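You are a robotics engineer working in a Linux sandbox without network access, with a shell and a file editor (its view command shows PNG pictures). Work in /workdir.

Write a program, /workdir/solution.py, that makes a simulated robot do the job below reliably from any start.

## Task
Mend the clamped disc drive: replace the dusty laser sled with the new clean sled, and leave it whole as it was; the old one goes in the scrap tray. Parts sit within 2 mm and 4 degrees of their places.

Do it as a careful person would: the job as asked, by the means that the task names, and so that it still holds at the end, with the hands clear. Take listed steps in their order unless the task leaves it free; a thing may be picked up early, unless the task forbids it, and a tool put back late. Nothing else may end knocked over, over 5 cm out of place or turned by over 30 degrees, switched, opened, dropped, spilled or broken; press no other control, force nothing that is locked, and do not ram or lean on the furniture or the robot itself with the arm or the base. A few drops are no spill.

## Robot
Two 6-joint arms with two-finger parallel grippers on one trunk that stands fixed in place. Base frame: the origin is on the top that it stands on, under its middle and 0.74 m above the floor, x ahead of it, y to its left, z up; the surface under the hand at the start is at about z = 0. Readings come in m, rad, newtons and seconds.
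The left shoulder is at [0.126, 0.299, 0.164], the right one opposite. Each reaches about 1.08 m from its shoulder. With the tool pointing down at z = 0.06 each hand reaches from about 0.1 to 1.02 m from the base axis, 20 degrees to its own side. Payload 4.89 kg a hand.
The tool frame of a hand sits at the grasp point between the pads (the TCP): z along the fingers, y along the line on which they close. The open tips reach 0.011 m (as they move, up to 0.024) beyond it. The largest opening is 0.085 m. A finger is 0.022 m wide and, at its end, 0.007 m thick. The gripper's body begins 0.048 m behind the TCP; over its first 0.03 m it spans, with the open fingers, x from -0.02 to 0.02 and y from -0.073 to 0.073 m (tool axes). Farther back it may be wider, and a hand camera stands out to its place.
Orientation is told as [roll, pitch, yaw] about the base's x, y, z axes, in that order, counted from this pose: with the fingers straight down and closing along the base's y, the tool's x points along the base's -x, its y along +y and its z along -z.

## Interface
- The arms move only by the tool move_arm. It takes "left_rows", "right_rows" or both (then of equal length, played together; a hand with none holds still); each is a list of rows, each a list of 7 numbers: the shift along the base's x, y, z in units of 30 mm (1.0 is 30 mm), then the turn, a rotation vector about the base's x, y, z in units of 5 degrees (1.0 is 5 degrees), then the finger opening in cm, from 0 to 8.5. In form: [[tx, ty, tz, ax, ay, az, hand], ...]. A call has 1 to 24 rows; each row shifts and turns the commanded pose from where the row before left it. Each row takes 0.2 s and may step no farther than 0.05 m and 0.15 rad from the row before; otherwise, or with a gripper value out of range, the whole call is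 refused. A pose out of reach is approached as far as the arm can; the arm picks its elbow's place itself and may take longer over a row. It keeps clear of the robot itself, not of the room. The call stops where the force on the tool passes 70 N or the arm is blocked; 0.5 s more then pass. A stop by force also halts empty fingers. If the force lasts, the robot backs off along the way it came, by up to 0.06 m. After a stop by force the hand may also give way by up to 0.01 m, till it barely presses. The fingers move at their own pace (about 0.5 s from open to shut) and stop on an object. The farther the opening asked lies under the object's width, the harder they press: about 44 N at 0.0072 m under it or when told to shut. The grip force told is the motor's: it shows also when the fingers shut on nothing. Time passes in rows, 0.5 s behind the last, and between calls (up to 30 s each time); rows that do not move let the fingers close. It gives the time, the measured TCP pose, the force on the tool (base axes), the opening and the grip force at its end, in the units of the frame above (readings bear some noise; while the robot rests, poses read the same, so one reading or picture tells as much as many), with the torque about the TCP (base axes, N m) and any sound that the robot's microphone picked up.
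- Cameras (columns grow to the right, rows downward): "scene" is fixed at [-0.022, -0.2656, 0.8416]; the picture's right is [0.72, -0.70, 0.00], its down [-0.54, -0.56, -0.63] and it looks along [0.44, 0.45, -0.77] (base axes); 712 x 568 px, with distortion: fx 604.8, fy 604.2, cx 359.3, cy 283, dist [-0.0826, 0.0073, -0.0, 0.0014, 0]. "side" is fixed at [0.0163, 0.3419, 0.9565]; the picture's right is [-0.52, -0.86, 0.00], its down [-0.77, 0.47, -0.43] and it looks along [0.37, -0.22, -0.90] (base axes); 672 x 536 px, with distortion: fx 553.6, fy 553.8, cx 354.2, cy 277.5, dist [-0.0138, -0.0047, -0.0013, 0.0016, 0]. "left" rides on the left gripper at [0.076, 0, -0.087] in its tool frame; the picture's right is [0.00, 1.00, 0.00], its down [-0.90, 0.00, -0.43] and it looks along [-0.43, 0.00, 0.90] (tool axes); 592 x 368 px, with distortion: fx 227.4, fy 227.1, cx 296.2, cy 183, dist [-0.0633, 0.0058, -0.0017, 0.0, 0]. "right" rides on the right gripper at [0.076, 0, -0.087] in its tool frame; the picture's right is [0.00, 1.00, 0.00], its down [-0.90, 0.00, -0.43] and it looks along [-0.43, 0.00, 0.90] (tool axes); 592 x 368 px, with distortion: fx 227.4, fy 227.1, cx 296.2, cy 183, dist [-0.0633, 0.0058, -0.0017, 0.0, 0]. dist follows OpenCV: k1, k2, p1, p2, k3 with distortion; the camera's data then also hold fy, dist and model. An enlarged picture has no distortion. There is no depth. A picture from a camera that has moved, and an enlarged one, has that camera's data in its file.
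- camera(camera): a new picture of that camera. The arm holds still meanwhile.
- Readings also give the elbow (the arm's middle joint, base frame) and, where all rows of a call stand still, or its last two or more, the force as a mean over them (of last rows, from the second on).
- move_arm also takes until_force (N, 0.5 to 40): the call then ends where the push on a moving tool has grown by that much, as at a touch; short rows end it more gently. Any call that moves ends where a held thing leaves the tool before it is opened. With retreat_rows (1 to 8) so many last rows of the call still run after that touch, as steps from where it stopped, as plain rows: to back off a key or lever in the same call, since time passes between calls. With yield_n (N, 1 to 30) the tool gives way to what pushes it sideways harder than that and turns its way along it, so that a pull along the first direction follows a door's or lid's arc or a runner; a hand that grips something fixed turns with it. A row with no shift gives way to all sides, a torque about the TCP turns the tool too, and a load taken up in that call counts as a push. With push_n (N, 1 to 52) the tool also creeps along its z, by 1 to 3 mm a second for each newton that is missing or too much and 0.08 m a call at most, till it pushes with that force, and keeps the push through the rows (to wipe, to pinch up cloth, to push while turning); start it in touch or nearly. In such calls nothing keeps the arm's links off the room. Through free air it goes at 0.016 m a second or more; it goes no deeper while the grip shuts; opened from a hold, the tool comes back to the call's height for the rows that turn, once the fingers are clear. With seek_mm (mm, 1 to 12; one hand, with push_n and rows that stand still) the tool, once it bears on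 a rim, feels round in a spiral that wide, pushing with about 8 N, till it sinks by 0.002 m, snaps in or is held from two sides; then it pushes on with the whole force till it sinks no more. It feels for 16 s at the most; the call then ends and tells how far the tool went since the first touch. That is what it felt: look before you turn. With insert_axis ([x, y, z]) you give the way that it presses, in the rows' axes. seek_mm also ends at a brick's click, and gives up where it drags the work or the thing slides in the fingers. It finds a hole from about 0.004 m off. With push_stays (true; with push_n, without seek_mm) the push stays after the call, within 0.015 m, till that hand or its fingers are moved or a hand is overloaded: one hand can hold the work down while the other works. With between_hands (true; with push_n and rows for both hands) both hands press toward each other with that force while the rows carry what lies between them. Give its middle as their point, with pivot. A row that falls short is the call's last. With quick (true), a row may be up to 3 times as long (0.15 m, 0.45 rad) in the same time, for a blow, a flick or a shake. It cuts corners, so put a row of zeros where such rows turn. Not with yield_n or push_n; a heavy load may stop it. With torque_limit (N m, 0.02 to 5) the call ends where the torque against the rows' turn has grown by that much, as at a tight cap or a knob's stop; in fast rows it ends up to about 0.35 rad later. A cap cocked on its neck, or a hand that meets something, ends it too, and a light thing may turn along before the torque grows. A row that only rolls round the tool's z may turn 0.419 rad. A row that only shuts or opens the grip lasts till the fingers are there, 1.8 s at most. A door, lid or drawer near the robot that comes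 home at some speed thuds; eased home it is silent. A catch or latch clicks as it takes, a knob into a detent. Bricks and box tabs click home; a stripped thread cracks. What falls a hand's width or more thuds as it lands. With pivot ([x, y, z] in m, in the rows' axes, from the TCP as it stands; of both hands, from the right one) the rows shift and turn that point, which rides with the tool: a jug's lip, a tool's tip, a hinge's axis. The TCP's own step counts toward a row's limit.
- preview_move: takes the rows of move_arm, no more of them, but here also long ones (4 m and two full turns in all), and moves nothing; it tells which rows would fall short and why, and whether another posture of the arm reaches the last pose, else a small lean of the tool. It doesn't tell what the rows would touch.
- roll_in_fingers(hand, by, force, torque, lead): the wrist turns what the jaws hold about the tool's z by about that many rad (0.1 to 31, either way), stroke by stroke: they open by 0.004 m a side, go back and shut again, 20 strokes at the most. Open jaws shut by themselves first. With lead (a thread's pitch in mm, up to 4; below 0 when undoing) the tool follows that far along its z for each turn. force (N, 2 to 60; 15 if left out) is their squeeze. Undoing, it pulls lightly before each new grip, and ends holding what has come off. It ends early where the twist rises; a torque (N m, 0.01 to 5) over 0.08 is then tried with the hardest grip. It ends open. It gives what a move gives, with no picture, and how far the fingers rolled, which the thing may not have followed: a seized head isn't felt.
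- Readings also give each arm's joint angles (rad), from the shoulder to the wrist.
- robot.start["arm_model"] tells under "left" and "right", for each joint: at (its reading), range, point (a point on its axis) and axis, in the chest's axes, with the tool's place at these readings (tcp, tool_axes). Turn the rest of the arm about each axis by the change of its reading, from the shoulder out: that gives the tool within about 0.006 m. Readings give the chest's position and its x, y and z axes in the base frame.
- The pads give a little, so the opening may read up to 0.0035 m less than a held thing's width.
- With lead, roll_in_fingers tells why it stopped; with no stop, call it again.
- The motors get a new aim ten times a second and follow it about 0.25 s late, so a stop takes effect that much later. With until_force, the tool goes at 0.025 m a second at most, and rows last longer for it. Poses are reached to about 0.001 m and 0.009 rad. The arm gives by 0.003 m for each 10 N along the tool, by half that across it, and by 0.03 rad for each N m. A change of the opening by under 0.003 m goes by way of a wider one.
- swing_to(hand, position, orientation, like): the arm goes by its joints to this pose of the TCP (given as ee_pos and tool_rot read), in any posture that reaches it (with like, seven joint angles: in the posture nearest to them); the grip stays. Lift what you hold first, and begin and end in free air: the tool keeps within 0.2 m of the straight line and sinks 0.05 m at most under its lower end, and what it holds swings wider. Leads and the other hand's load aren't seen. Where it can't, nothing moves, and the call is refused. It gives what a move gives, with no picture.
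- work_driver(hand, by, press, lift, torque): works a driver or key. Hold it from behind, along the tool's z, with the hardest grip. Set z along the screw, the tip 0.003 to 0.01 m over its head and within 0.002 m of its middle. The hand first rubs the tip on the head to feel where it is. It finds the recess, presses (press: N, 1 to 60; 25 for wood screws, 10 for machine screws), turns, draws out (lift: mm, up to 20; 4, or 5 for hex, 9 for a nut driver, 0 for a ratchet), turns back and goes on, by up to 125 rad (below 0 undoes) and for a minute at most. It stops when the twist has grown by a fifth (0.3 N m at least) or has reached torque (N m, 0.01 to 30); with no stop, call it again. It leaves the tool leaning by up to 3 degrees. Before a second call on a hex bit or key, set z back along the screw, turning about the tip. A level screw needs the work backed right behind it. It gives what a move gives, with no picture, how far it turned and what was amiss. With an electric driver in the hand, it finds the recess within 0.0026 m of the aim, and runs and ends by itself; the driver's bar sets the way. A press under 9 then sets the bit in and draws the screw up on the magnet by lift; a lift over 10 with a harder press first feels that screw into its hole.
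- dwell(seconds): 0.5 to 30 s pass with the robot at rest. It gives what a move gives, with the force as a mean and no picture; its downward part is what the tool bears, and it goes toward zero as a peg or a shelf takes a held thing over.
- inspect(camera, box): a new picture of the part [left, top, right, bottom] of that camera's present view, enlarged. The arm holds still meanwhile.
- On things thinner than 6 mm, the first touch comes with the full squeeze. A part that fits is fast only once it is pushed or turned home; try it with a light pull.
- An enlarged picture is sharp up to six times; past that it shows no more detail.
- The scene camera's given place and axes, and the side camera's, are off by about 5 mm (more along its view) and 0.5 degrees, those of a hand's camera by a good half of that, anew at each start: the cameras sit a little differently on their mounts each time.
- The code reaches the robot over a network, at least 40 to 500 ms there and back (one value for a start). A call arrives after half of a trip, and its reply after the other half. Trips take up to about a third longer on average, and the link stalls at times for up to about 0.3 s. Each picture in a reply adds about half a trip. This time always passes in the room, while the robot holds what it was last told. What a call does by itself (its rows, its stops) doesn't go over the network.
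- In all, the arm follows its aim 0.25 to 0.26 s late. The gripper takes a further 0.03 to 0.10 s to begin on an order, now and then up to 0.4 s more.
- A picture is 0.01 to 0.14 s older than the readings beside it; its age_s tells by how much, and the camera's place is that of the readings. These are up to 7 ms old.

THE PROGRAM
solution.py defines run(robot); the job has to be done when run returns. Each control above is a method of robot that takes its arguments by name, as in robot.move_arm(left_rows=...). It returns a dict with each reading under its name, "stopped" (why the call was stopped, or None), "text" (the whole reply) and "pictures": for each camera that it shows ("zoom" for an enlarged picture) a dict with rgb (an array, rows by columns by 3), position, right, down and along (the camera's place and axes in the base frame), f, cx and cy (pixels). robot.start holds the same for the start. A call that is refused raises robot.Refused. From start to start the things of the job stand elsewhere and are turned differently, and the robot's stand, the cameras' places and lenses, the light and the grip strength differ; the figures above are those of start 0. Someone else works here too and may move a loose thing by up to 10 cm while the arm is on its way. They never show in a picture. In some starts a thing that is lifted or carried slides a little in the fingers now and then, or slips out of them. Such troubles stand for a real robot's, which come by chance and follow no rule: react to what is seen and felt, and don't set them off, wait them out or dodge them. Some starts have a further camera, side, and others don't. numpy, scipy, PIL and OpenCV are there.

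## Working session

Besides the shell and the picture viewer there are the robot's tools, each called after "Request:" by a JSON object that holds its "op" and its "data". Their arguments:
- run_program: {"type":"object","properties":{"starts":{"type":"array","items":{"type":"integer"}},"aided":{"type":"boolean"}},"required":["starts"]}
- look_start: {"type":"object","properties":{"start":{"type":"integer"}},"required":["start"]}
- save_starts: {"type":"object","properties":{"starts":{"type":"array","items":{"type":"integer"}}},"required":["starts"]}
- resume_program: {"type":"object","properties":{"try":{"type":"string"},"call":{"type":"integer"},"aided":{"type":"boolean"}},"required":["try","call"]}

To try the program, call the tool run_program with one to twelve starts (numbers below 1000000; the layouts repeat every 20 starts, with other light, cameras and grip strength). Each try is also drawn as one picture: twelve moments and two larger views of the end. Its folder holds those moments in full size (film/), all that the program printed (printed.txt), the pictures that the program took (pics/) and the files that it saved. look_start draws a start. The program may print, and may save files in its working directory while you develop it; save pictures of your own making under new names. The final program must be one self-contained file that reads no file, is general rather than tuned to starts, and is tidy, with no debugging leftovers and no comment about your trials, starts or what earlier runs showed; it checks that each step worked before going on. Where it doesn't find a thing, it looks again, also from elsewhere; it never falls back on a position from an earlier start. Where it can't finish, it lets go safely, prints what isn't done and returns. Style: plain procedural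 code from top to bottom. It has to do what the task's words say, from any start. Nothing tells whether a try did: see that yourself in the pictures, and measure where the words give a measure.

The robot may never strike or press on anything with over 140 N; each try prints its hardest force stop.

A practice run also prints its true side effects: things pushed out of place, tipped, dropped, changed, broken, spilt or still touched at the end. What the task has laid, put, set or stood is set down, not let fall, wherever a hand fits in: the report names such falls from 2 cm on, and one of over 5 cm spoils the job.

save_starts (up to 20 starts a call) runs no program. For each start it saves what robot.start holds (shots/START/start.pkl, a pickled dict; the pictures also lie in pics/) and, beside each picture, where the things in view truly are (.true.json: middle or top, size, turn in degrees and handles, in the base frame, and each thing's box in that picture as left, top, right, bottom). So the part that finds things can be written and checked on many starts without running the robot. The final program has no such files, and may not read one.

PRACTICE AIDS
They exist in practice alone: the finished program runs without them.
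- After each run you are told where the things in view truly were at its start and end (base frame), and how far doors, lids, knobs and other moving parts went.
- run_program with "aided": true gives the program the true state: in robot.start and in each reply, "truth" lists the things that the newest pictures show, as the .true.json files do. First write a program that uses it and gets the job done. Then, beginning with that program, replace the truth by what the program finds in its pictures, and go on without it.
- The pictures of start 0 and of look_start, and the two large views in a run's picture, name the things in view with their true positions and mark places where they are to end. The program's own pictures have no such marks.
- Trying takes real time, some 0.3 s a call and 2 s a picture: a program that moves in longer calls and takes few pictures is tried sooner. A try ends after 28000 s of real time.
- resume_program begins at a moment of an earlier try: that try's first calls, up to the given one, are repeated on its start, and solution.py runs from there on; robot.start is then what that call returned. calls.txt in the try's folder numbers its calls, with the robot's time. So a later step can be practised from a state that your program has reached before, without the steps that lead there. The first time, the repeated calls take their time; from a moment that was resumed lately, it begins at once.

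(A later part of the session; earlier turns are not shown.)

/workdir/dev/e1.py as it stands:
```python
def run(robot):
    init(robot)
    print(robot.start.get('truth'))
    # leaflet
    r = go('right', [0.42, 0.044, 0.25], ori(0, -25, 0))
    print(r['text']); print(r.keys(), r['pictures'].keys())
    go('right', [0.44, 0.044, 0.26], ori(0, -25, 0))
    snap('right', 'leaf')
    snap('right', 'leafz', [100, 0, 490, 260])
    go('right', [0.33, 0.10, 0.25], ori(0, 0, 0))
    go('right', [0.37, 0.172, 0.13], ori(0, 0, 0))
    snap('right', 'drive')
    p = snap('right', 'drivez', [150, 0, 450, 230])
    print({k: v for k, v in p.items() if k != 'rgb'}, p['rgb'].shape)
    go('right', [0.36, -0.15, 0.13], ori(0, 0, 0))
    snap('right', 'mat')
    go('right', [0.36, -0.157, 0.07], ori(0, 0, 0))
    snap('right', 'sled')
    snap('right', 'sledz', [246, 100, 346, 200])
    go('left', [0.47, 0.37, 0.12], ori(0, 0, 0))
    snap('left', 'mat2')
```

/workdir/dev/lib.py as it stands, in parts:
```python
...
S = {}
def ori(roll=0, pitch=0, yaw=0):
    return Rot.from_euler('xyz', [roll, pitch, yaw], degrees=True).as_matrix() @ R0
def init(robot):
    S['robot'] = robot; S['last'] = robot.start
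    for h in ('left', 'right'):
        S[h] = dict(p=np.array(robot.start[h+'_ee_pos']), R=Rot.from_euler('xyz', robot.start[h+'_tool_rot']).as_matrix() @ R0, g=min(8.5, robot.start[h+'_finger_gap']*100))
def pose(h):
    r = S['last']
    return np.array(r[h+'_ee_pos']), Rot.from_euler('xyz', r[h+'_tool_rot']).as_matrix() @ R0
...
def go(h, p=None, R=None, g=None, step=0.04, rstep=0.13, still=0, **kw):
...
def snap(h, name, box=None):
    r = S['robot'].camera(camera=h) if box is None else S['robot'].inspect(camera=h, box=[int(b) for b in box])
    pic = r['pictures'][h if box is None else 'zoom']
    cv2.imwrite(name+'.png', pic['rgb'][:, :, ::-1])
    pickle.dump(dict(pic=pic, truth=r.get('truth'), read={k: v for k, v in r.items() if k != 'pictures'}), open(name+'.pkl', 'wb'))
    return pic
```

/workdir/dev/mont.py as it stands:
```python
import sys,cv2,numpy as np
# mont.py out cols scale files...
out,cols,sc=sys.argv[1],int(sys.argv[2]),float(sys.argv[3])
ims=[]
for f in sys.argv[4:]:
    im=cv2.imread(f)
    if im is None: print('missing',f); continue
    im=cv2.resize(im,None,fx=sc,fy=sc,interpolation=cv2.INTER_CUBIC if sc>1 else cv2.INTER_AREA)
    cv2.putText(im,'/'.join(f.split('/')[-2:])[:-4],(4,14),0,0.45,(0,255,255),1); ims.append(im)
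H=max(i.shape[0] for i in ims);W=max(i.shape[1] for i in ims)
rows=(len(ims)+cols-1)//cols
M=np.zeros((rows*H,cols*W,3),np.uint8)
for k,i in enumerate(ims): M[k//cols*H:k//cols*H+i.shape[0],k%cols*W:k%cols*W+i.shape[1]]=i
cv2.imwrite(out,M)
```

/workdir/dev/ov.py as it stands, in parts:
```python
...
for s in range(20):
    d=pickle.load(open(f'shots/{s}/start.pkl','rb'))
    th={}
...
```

View /tmp/m.png

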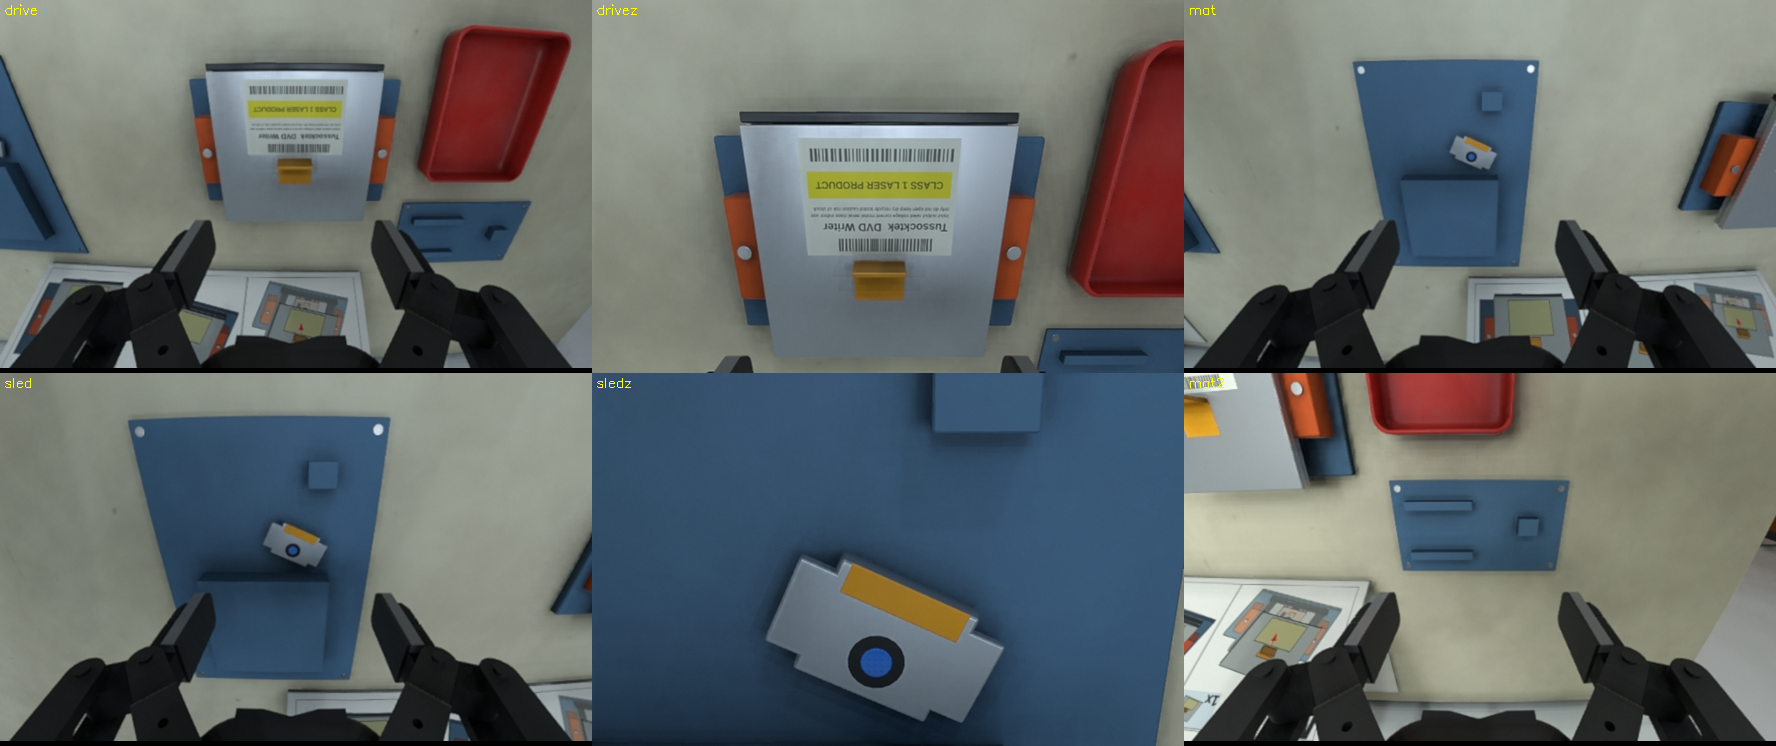

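```bash
cd /workdir; cat >> dev/lib.py <<'E'
def proj(pic, P):
    q = np.atleast_2d(P) - pic['position']
    z = q @ pic['along']; x = q @ pic['right']/z; y = q @ pic['down']/z
    if 'dist' in pic:
        k1, k2, p1, p2, k3 = pic['dist']; r2 = x*x+y*y; s = 1+k1*r2+k2*r2*r2+k3*r2**3
        x, y = x*s+2*p1*x*y+p2*(r2+2*x*x), y*s+p1*(r2+2*y*y)+2*p2*x*y
    return np.stack([pic['f']*x+pic['cx'], pic.get('fy', pic['f'])*y+pic['cy']], -1)
E
cat > dev/e2.py <<'E'
def run(robot):
    init(robot)
    go('right', [0.42, 0.044, 0.25], ori(0, -25, 0))
    go('right', [0.50, 0.044, 0.26], ori(0, -45, 0))
    snap('right', 'leaf')
    for i,y in enumerate([0.17,0.044,-0.085]):
        go('right', [0.54, y, 0.27], ori(0, -45, 0))
        snap('right', 'leafA%d'%i)
        snap('right', 'leafzA%d'%i, [200, 90, 392, 270])
        snap('right', 'leafzB%d'%i, [220, 0, 372, 110])
E
cat dev/lib.py dev/e2.py > solution.py
```

```text
(no output)
```

Request:
{"op": "run_program", "data": {"starts": [0], "aided": true}}

```text
start 0: the program ran to its end; ended at 13 s after 15 calls; force stops 0; side effects: none; picture: runs/003_start0/film.png
truly, at the start (base frame, m): clean sled middle [0.347, -0.157, 0.006], turned -115.0 degrees; taped drive lid middle [0.356, 0.172, 0.043], turned -90.0 degrees; drv scrap top [0.32, 0.345, 0.004], turned -90.0 degrees; leaflet middle [0.615, 0.044, 0.133], turned -91.0 degrees; scrap tray middle [0.32, 0.345, 0.013], turned -90.0 degrees
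truly, at the end (base frame, m): clean sled middle [0.347, -0.157, 0.006], turned -115.0 degrees; taped drive lid middle [0.356, 0.172, 0.043], turned -90.0 degrees; drv scrap top [0.32, 0.345, 0.004], turned -90.0 degrees; leaflet middle [0.615, 0.044, 0.133], turned -91.0 degrees; scrap tray middle [0.32, 0.345, 0.013], turned -90.0 degrees
 right t 1.5 p [0.4193, 0.0438, 0.2503] rot [ -0.1 -24.7  -0.1] F [-0.2, -0.4, -0.3] M [-0.04, -0.03, -0.03] gap 0.0852 gf 0.2 stop None []
 right t 3.0 p [0.5002, 0.0439, 0.2574] rot [ -0.1 -45.2   0.2] F [0.5, -0.7, -0.6] M [-0.03, -0.03, 0.02] gap 0.0852 gf 0.1 stop None []
 right t 5.1 p [0.5408, 0.1706, 0.2704] rot [ -0.3 -45.4   0.1] F [-0.1, -0.4, -0.2] M [0.01, 0.02, -0.01] gap 0.0852 gf 0.1 stop None []
 right t 8.2 p [0.5406, 0.0427, 0.2719] rot [  0.4 -45.    0. ] F [0.4, 0.3, -1.0] M [0.01, 0.0, 0.0] gap 0.0852 gf 0.1 stop None []
 right t 11.4 p [0.5391, -0.0847, 0.2707] rot [  0.1 -44.7   0. ] F [-0.6, -0.7, 0.0] M [-0.03, 0.0, -0.02] gap 0.0852 gf 0.0 stop None []
```

```bash
cd /workdir/runs/003_start0; python - <<'E'
import cv2,glob
for f in glob.glob('leaf*.png'):
    cv2.imwrite('r_'+f,cv2.imread(f)[::-1,::-1])
E
python ../../dev/mont.py /tmp/m.png 3 1 r_leafA0.png r_leafA1.png r_leafA2.png r_leafzA0.png r_leafzA1.png r_leafzA2.png r_leafzB0.png r_leafzB1.png r_leafzB2.png
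```

```text
(no output)
```

View /tmp/m.png

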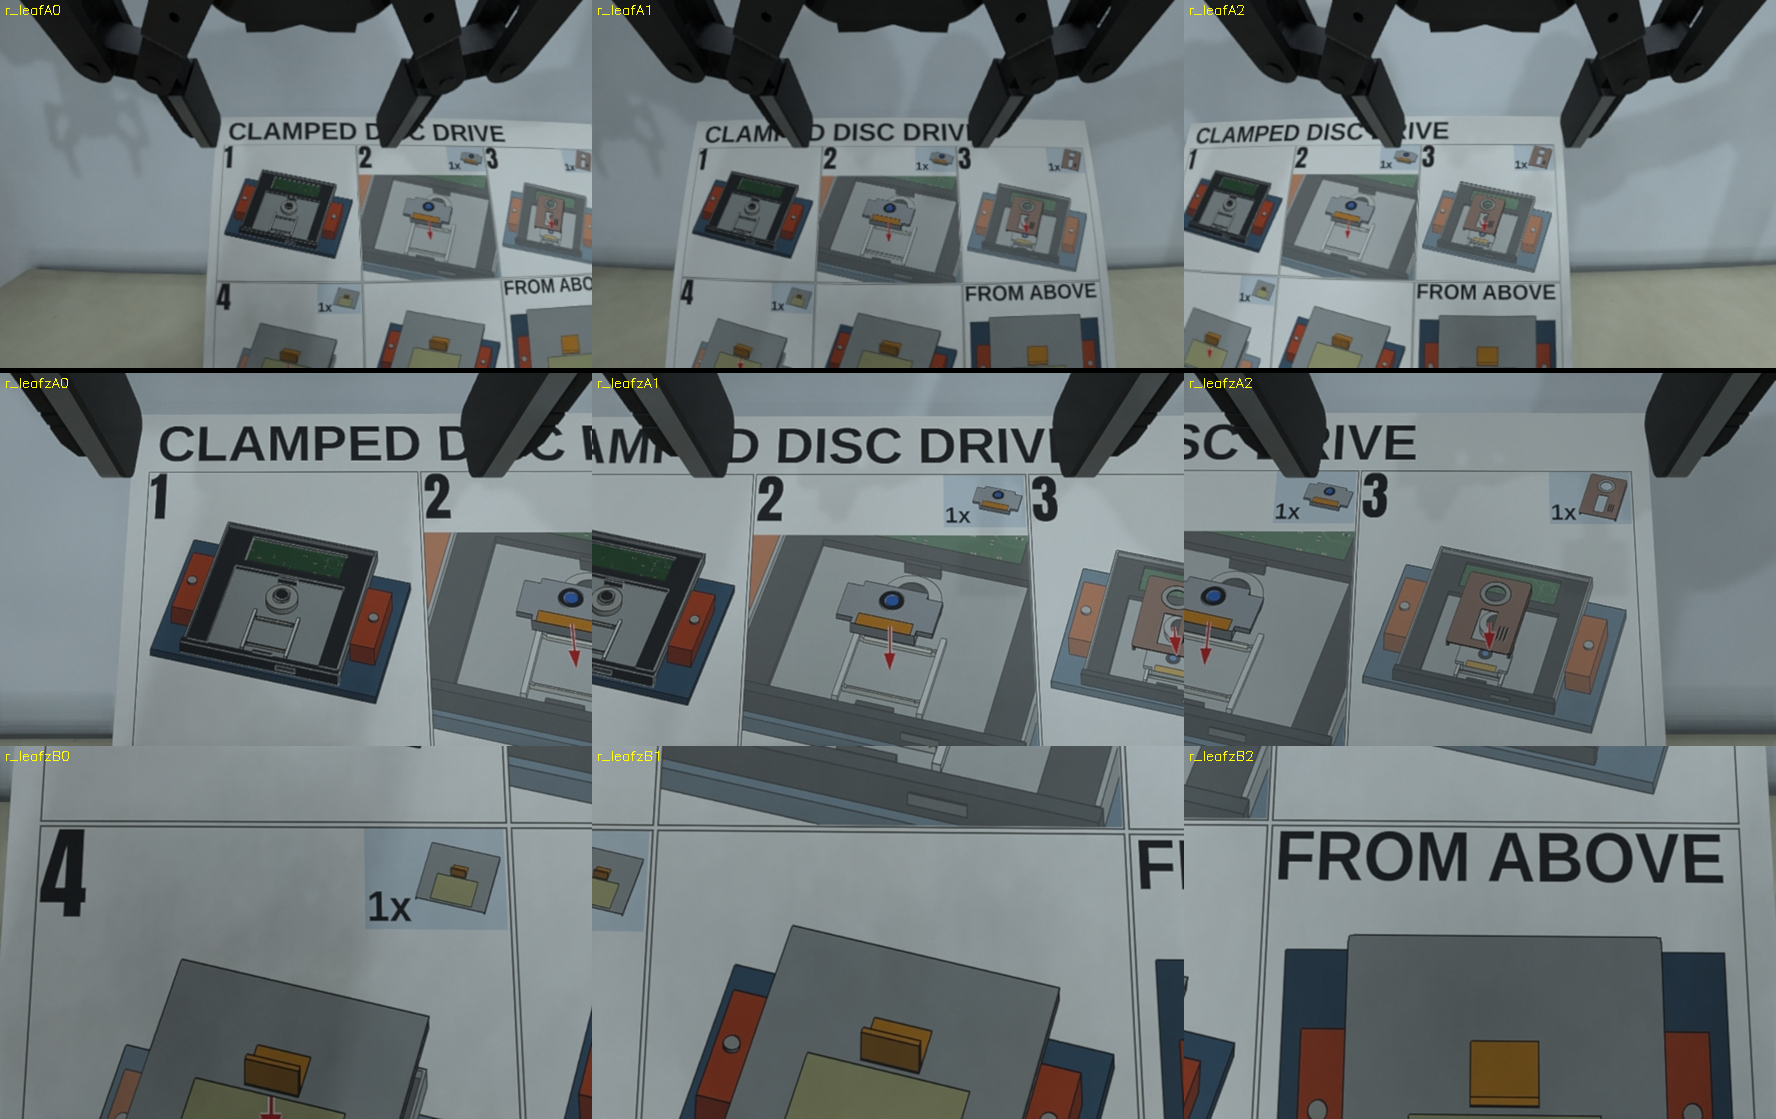

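```bash
cd /workdir; cat > dev/ov2.py <<'E'
import json,pickle,numpy as np,cv2,glob,sys
sys.path.insert(0,'dev'); from lib import *
def top(pic,x0,x1,y0,y1,res,z):
    xs=np.arange(x1,x0,-res); ys=np.arange(y1,y0,-res)
    X,Y=np.meshgrid(xs,ys,indexing='ij')
    P=np.stack([X,Y,X*0+z],-1).reshape(-1,3)
    uv=proj(pic,P).reshape(X.shape+(2,)).astype(np.float32)
    q=P-pic['position']; bad=((q@pic['along'])/np.linalg.norm(q,axis=1)<0.5).reshape(X.shape); uv[bad]=-10
    return cv2.remap(pic['rgb'][:,:,::-1],uv[...,0],uv[...,1],cv2.INTER_LINEAR)
if __name__=='__main__':
  for k in range(2):
    rows=[]
    for s in range(k*10,k*10+10):
        d=pickle.load(open(f'shots/{s}/start.pkl','rb'))
        r=np.hstack([top(d['pictures'][c],0.15,0.6,-0.35,0.75,0.0025,0) for c in ('left','right','scene','side')])
        cv2.putText(r,str(s),(5,25),0,0.8,(0,0,255),2); rows.append(r)
    cv2.imwrite(f'/tmp/t{k}.png',np.vstack(rows))
E
python dev/ov2.py
```

```text
(no output)
```

View /tmp/t0.png

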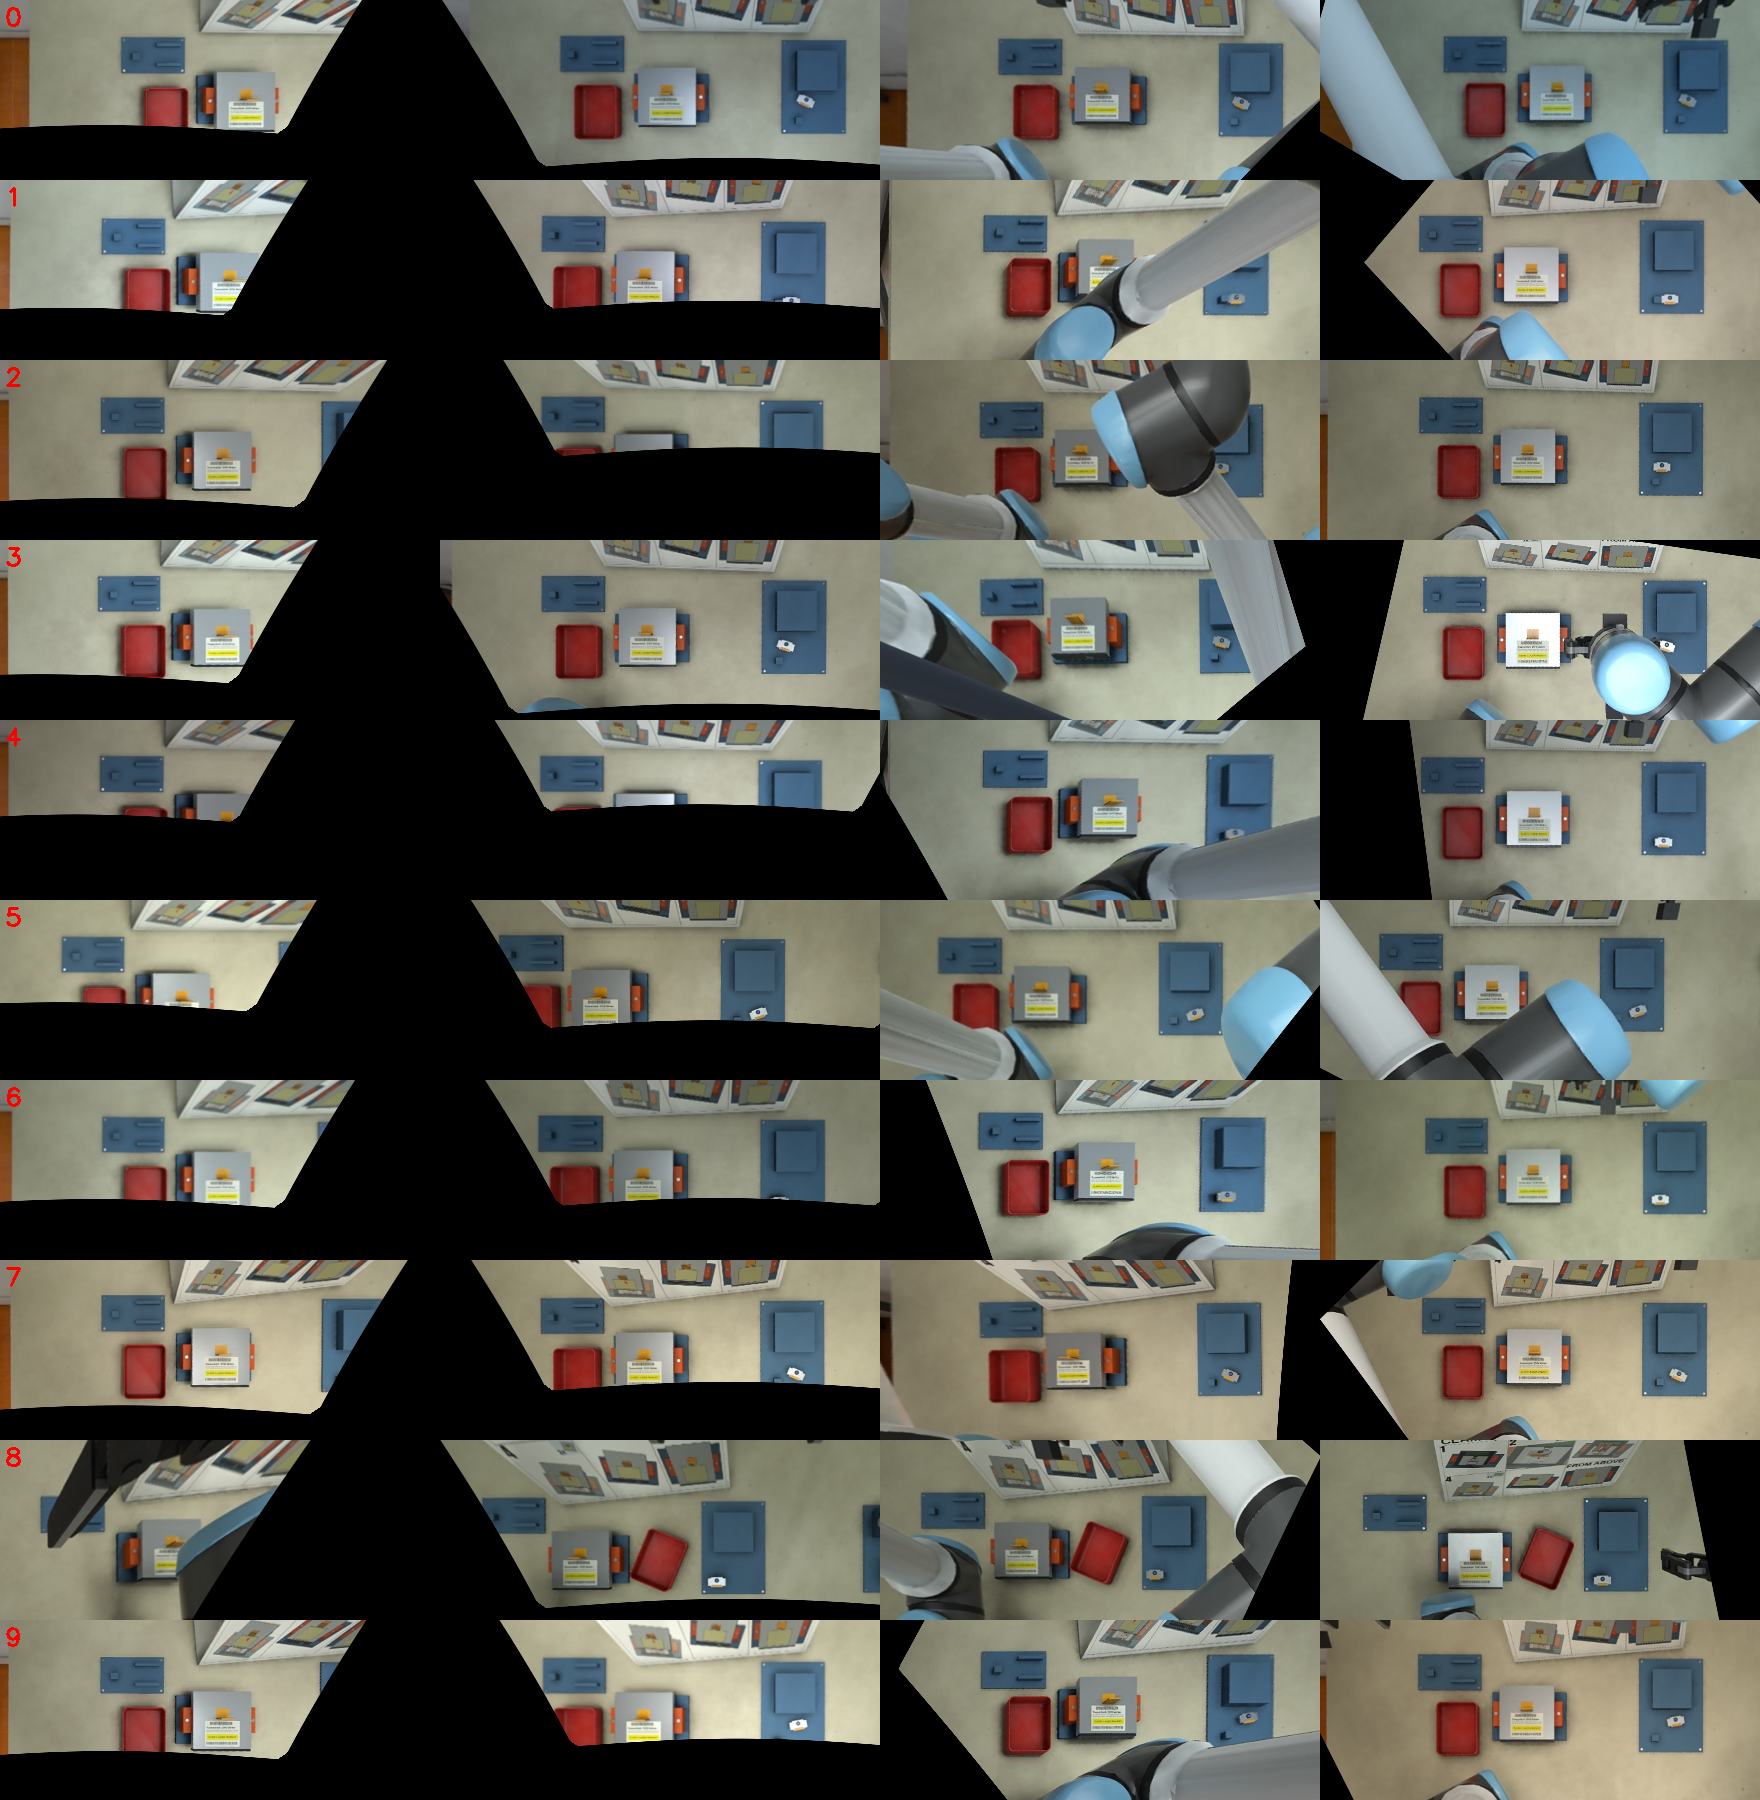

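View /tmp/t1.png

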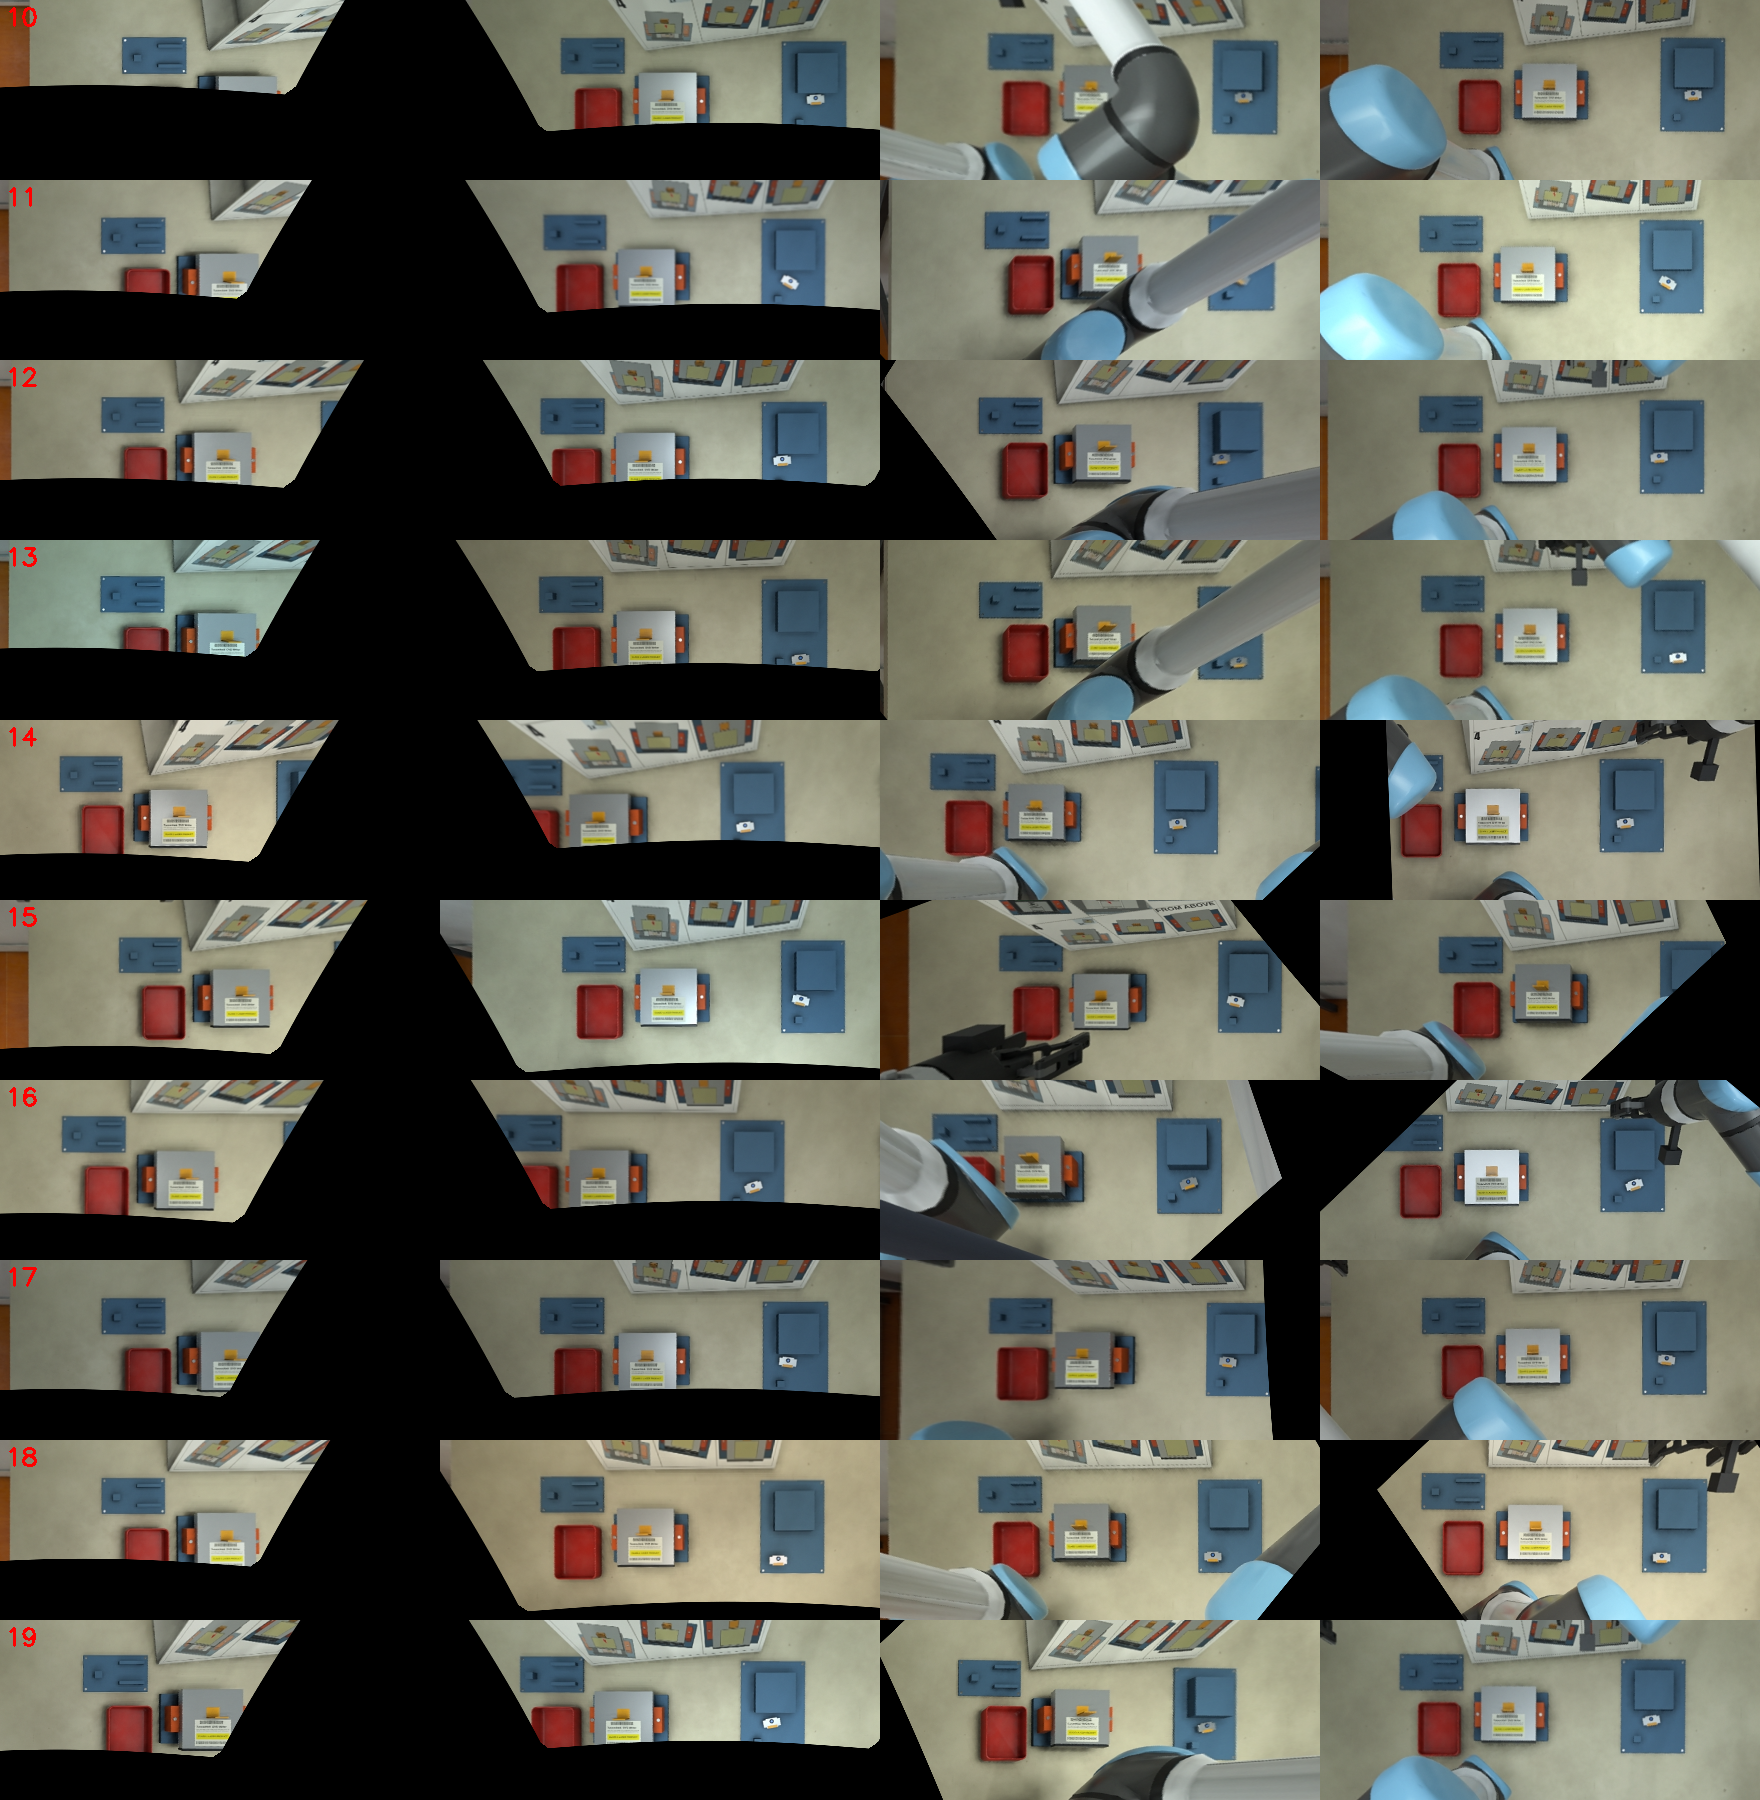

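```bash
cd /workdir; cat > dev/e3.py <<'E'
def run(robot):
    init(robot)
    go('right', [0.30, -0.38, 0.32])
    go('left', [0.356, 0.172, 0.22])
    k=0
    for yaw in (0, 90, 45, -45, -90):
        for z in (0.14, 0.08):
            go('left', [0.356, 0.172, z], ori(0,0,yaw), still=1)
            snap('left', 'v%d'%k); k+=1
    # low side views
    go('left', [0.356, 0.172, 0.12], ori(0,0,-90))
    go('left', [0.356, 0.24, 0.10], ori(0,-35,-90), still=1)
    snap('left', 'v%d'%k); snap('left', 'z%d'%k, [200,0,400,125]); k+=1
    go('left', [0.356, 0.172, 0.14], ori(0,0,-90))
    go('left', [0.356, 0.172, 0.08], ori(0,0,-90),still=1)
    snap('left', 'zt', [230,130,362,230])
    go('left', [0.356, 0.172, 0.14], ori(0,0,0))
    for y in (-0.14, 0.40):
      for yaw in (0, -60, 60):
        go('left', [0.40 if y<0 else 0.44, y, 0.12], ori(0,0,yaw), still=1)
        snap('left', 'v%d'%k); k+=1
E
cat dev/lib.py dev/e3.py > solution.py
```

```text
(no output)
```

Request:
{"op": "run_program", "data": {"starts": [0], "aided": true}}

```text
start 0: the program ran to its end; ended at 68 s after 42 calls; force stops 0; side effects: none; picture: runs/004_start0/film.png
truly, at the start (base frame, m): clean sled middle [0.347, -0.157, 0.006], turned -115.0 degrees; taped drive lid middle [0.356, 0.172, 0.043], turned -90.0 degrees; drv scrap top [0.32, 0.345, 0.004], turned -90.0 degrees; leaflet middle [0.615, 0.044, 0.133], turned -91.0 degrees; scrap tray middle [0.32, 0.345, 0.013], turned -90.0 degrees
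truly, at the end (base frame, m): clean sled middle [0.347, -0.157, 0.006], turned -115.0 degrees; taped drive lid middle [0.356, 0.172, 0.043], turned -90.0 degrees; drv scrap top [0.32, 0.345, 0.004], turned -90.0 degrees; scrap tray middle [0.32, 0.345, 0.013], turned -90.0 degrees; intake grille middle [0.325, -0.56, 0.041], turned -90.0 degrees; fan motor middle [0.44, -0.544, 0.041], turned -90.0 degrees; lint filter middle [0.325, -0.61, 0.041], turned -90.0 degrees; leaflet middle [0.615, 0.044, 0.133], turned -91.0 degrees; nozzle grille middle [0.315, -0.66, 0.03], turned -90.0 degrees; heater coil middle [0.43, -0.645, 0.031], turned -90.0 degrees
1402] rot [ 0.3  0.  89.9] F [0.2, -0.1, -0.8] M [0.0, 0.0, -0.01] gap 0.0854 gf 0.1 stop None []
 left t 15.1 p [0.3557, 0.1719, 0.0796] rot [-0.2 -0.1 89.8] F [0.1, 0.5, 0.1] M [0.03, -0.02, -0.02] gap 0.0854 gf 0.0 stop None []
 left t 18.1 p [0.3557, 0.1725, 0.1403] rot [ 0.1  0.1 45.3] F [0.5, 0.9, 0.9] M [-0.01, -0.03, 0.01] gap 0.0854 gf 0.0 stop None []
 left t 20.1 p [0.3563, 0.1735, 0.0816] rot [-0.1  0.2 44.9] F [0.0, 0.2, 0.2] M [0.0, 0.03, -0.01] gap 0.0854 gf 0.0 stop None []
 left t 24.3 p [0.3563, 0.1707, 0.1381] rot [  0.3  -0.3 -45.1] F [-0.2, -0.3, 0.6] M [0.0, -0.03, 0.02] gap 0.0854 gf 0.1 stop None []
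 left t 26.2 p [0.3553, 0.1723, 0.0802] rot [ -0.1   0.  -45. ] F [-0.3, 0.5, 0.0] M [0.01, -0.01, 0.01] gap 0.0854 gf 0.0 stop None []
 left t 29.1 p [0.3567, 0.1718, 0.1391] rot [  0.1  -0.1 -89.8] F [0.5, -0.2, -1.1] M [0.02, 0.0, 0.01] gap 0.0854 gf 0.0 stop None []
 left t 31.1 p [0.3549, 0.17, 0.079] rot [ -0.2   0.3 -89.8] F [0.0, 0.7, 0.7] M [0.02, 0.04, -0.01] gap 0.0854 gf 0.1 stop None []
 left t 33.1 p [0.3559, 0.174, 0.1202] rot [  0.    0.1 -90.3] F [0.2, -0.1, 0.0] M [0.01, 0.0, 0.0] gap 0.0854 gf 0.0 stop None []
 left t 35.2 p [0.3572, 0.2402, 0.1013] rot [  0.1 -35.4 -90.1] F [-0.1, 0.6, 0.8] M [0.02, 0.01, -0.05] gap 0.0854 gf 0.0 stop None []
 left t 38.0 p [0.3552, 0.1716, 0.1397] rot [ -0.1   0.4 -89.8] F [-0.1, 0.3, 0.4] M [0.0, 0.02, -0.02] gap 0.0854 gf 0.1 stop None []
 left t 39.5 p [0.3572, 0.1729, 0.0796] rot [  0.   -0.1 -89.9] F [0.5, 0.1, -0.1] M [0.03, 0.01, 0.01] gap 0.0854 gf 0.0 stop None []
 left t 43.4 p [0.3542, 0.1705, 0.14] rot [ 0.1 -0.3  0. ] F [0.0, 0.4, -0.4] M [-0.02, -0.02, -0.01] gap 0.0854 gf 0.0 stop None []
 left t 46.1 p [0.4006, -0.1397, 0.1201] rot [ 0.1  0.1 -0.1] F [0.0, -0.6, -0.7] M [-0.01, -0.04, 0.01] gap 0.0854 gf 0.0 stop None []
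 left t 49.6 p [0.4004, -0.1389, 0.1205] rot [ -0.1   0.  -60. ] F [0.0, -0.6, 0.1] M [0.0, 0.01, 0.01] gap 0.0854 gf 0.0 stop None []
 left t 54.5 p [0.3998, -0.1411, 0.1197] rot [ 0.1  0.  60.1] F [0.7, 0.0, 0.3] M [0.0, 0.02, 0.0] gap 0.0854 gf 0.1 stop None []
 left t 58.9 p [0.4407, 0.4022, 0.12] rot [-0.3  0.3 -0.2] F [0.5, -0.9, 0.6] M [-0.01, -0.01, 0.03] gap 0.0854 gf 0.1 stop None []
 left t 62.3 p [0.44, 0.3988, 0.1197] rot [  0.1  -0.3 -60. ] F [-1.0, -0.1, -0.2] M [0.03, 0.02, -0.03] gap 0.0854 gf 0.1 stop None []
 left t 67.3 p [0.4402, 0.4, 0.1208] rot [ 0.  -0.1 60.2] F [0.0, 0.3, 0.1] M [0.0, 0.01, 0.0] gap 0.0854 gf 0.1 stop None []
```

```bash
cd /workdir/runs/004_start0; python ../../dev/mont.py /tmp/m.png 3 1 v0.png v1.png v2.png v3.png v5.png v7.png v9.png v10.png z10.png zt.png v11.png v14.png
```

```text
(no output)
```

View /tmp/m.png

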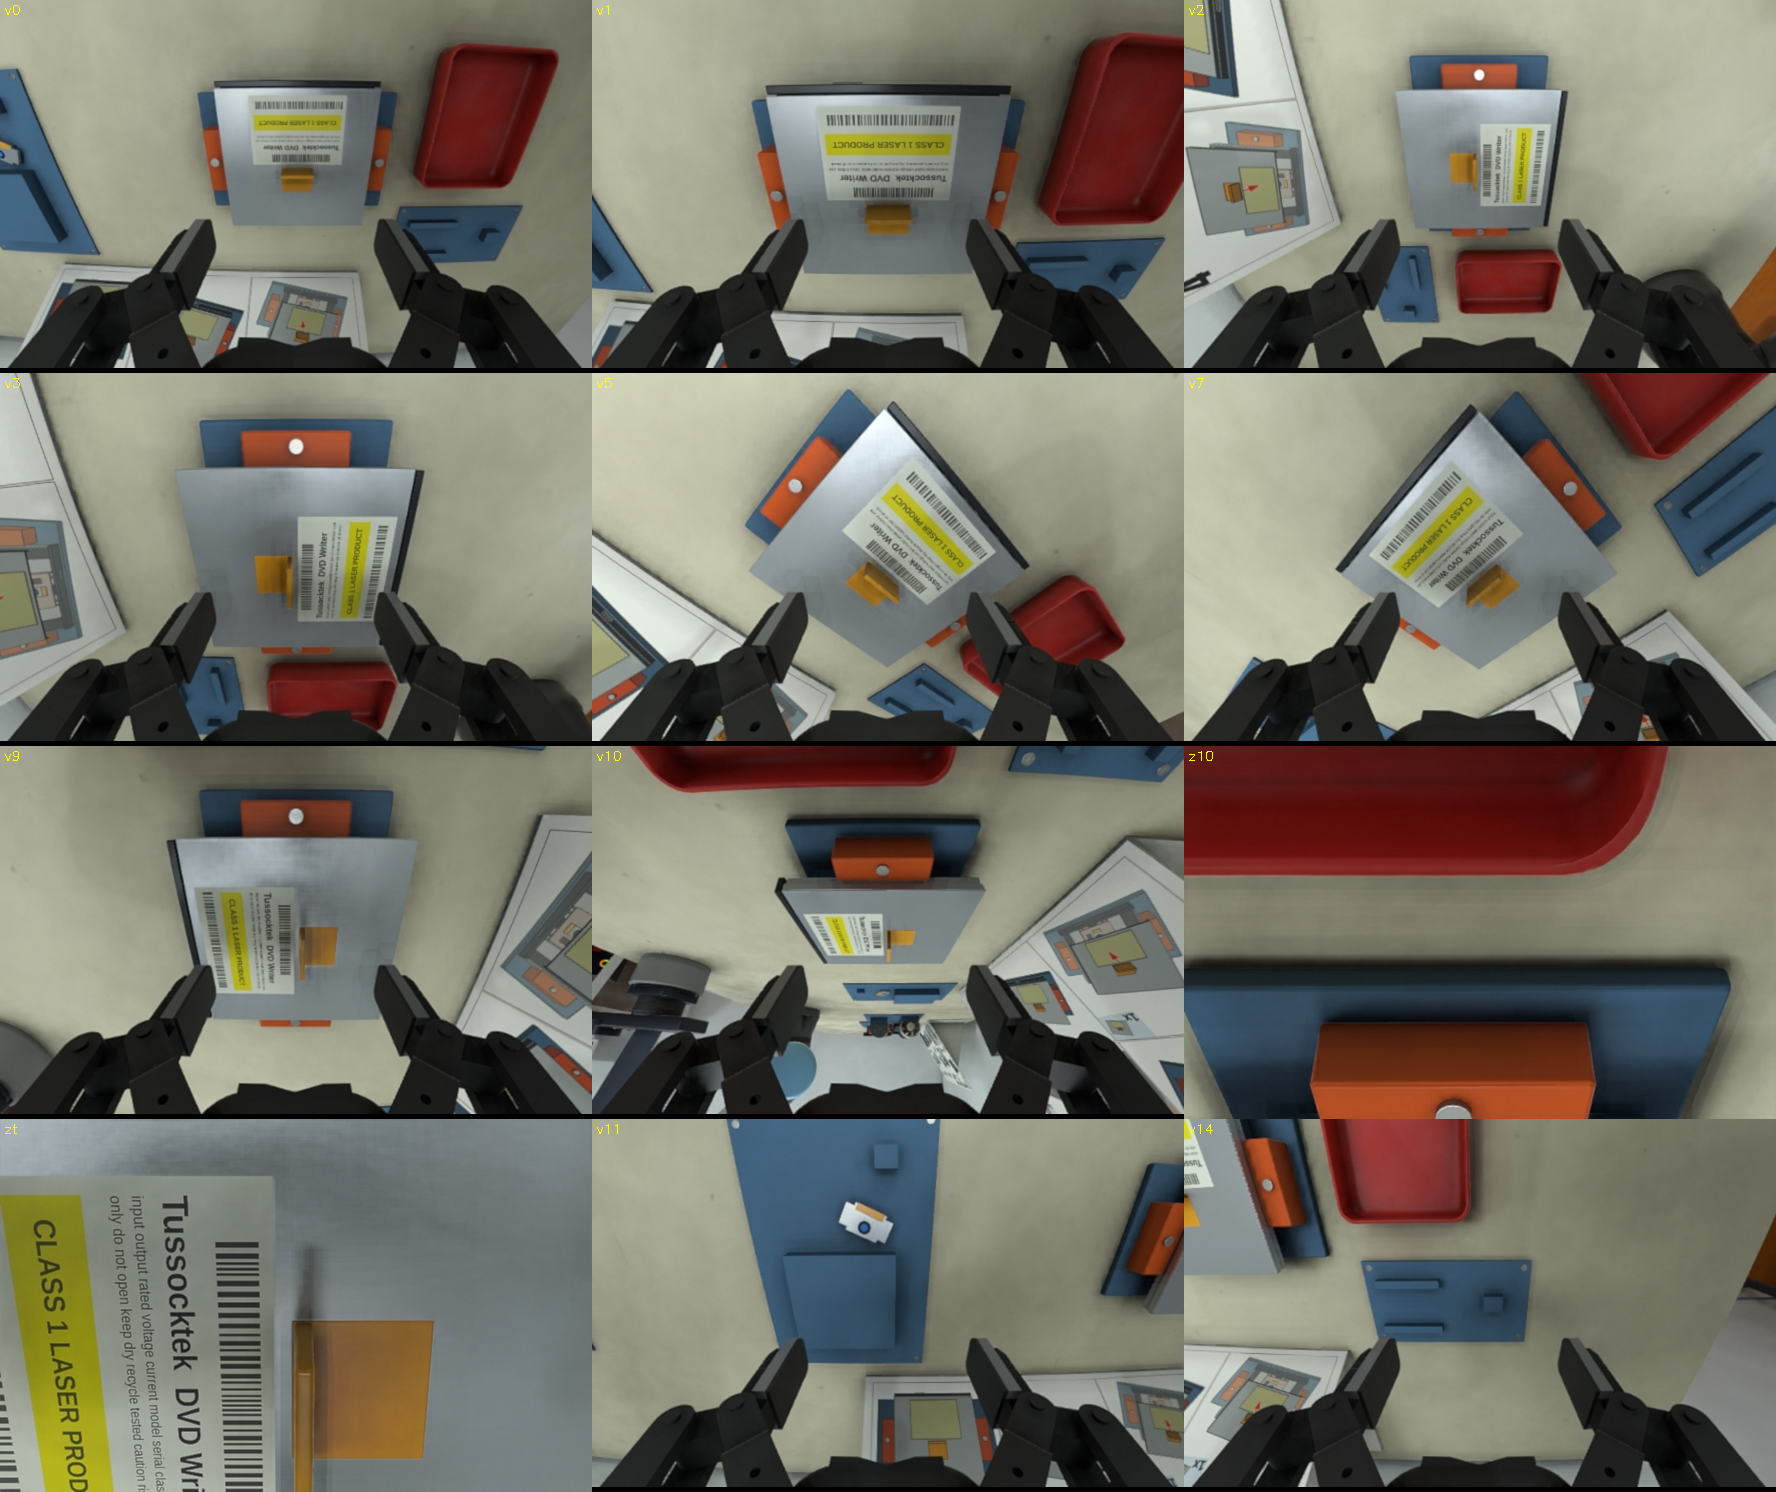

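```bash
cd /workdir; cat > dev/e4.py <<'E'
def run(robot):
    init(robot)
    go('right', [0.30, -0.38, 0.32], meas=False)
    def G(p, R=None, **k):
        go('left', p, R, meas=False, **k)
        q, Rm = pose('left'); print('    err mm', np.round((q-S['left']['p'])*1e3, 1), np.round(np.degrees(Rot.from_matrix(Rm@S['left']['R'].T).as_rotvec()), 2))
    G([0.35, 0.02, 0.22])
    G([0.35, 0.02, 0.12]); G([0.35, 0.02, 0.12]); G([0.35, 0.02, 0.12], still=3)
    G([0.35, 0.02, 0.08]); G([0.35, 0.02, 0.07]); G([0.35, 0.02, 0.06])
    for i in range(1,5): G([0.35+0.0003*i, 0.02, 0.06])
    for i in range(1,5): G([0.3512-0.0003*i, 0.02+0.0003*i, 0.06])
    G([0.35, 0.02, 0.06], ori(0,0,-90)); G([0.35, 0.02, 0.06], ori(0,0,0))
    for g in (8.5, 7, 6, 5, 4, 3, 2, 1, 0):
        G([0.35, 0.02, 0.032], g=g, still=3)
        r = go('left', [0.35, 0.02, 0.005], meas=False, step=0.0015, until_force=3)
        print(r['text'][:200] if g==8.5 else '')
        S['left']['p'], S['left']['R'] = pose('left')
        G([0.35, 0.02, 0.032])
E
cat dev/lib.py dev/e4.py > solution.py
```

```text
(no output)
```

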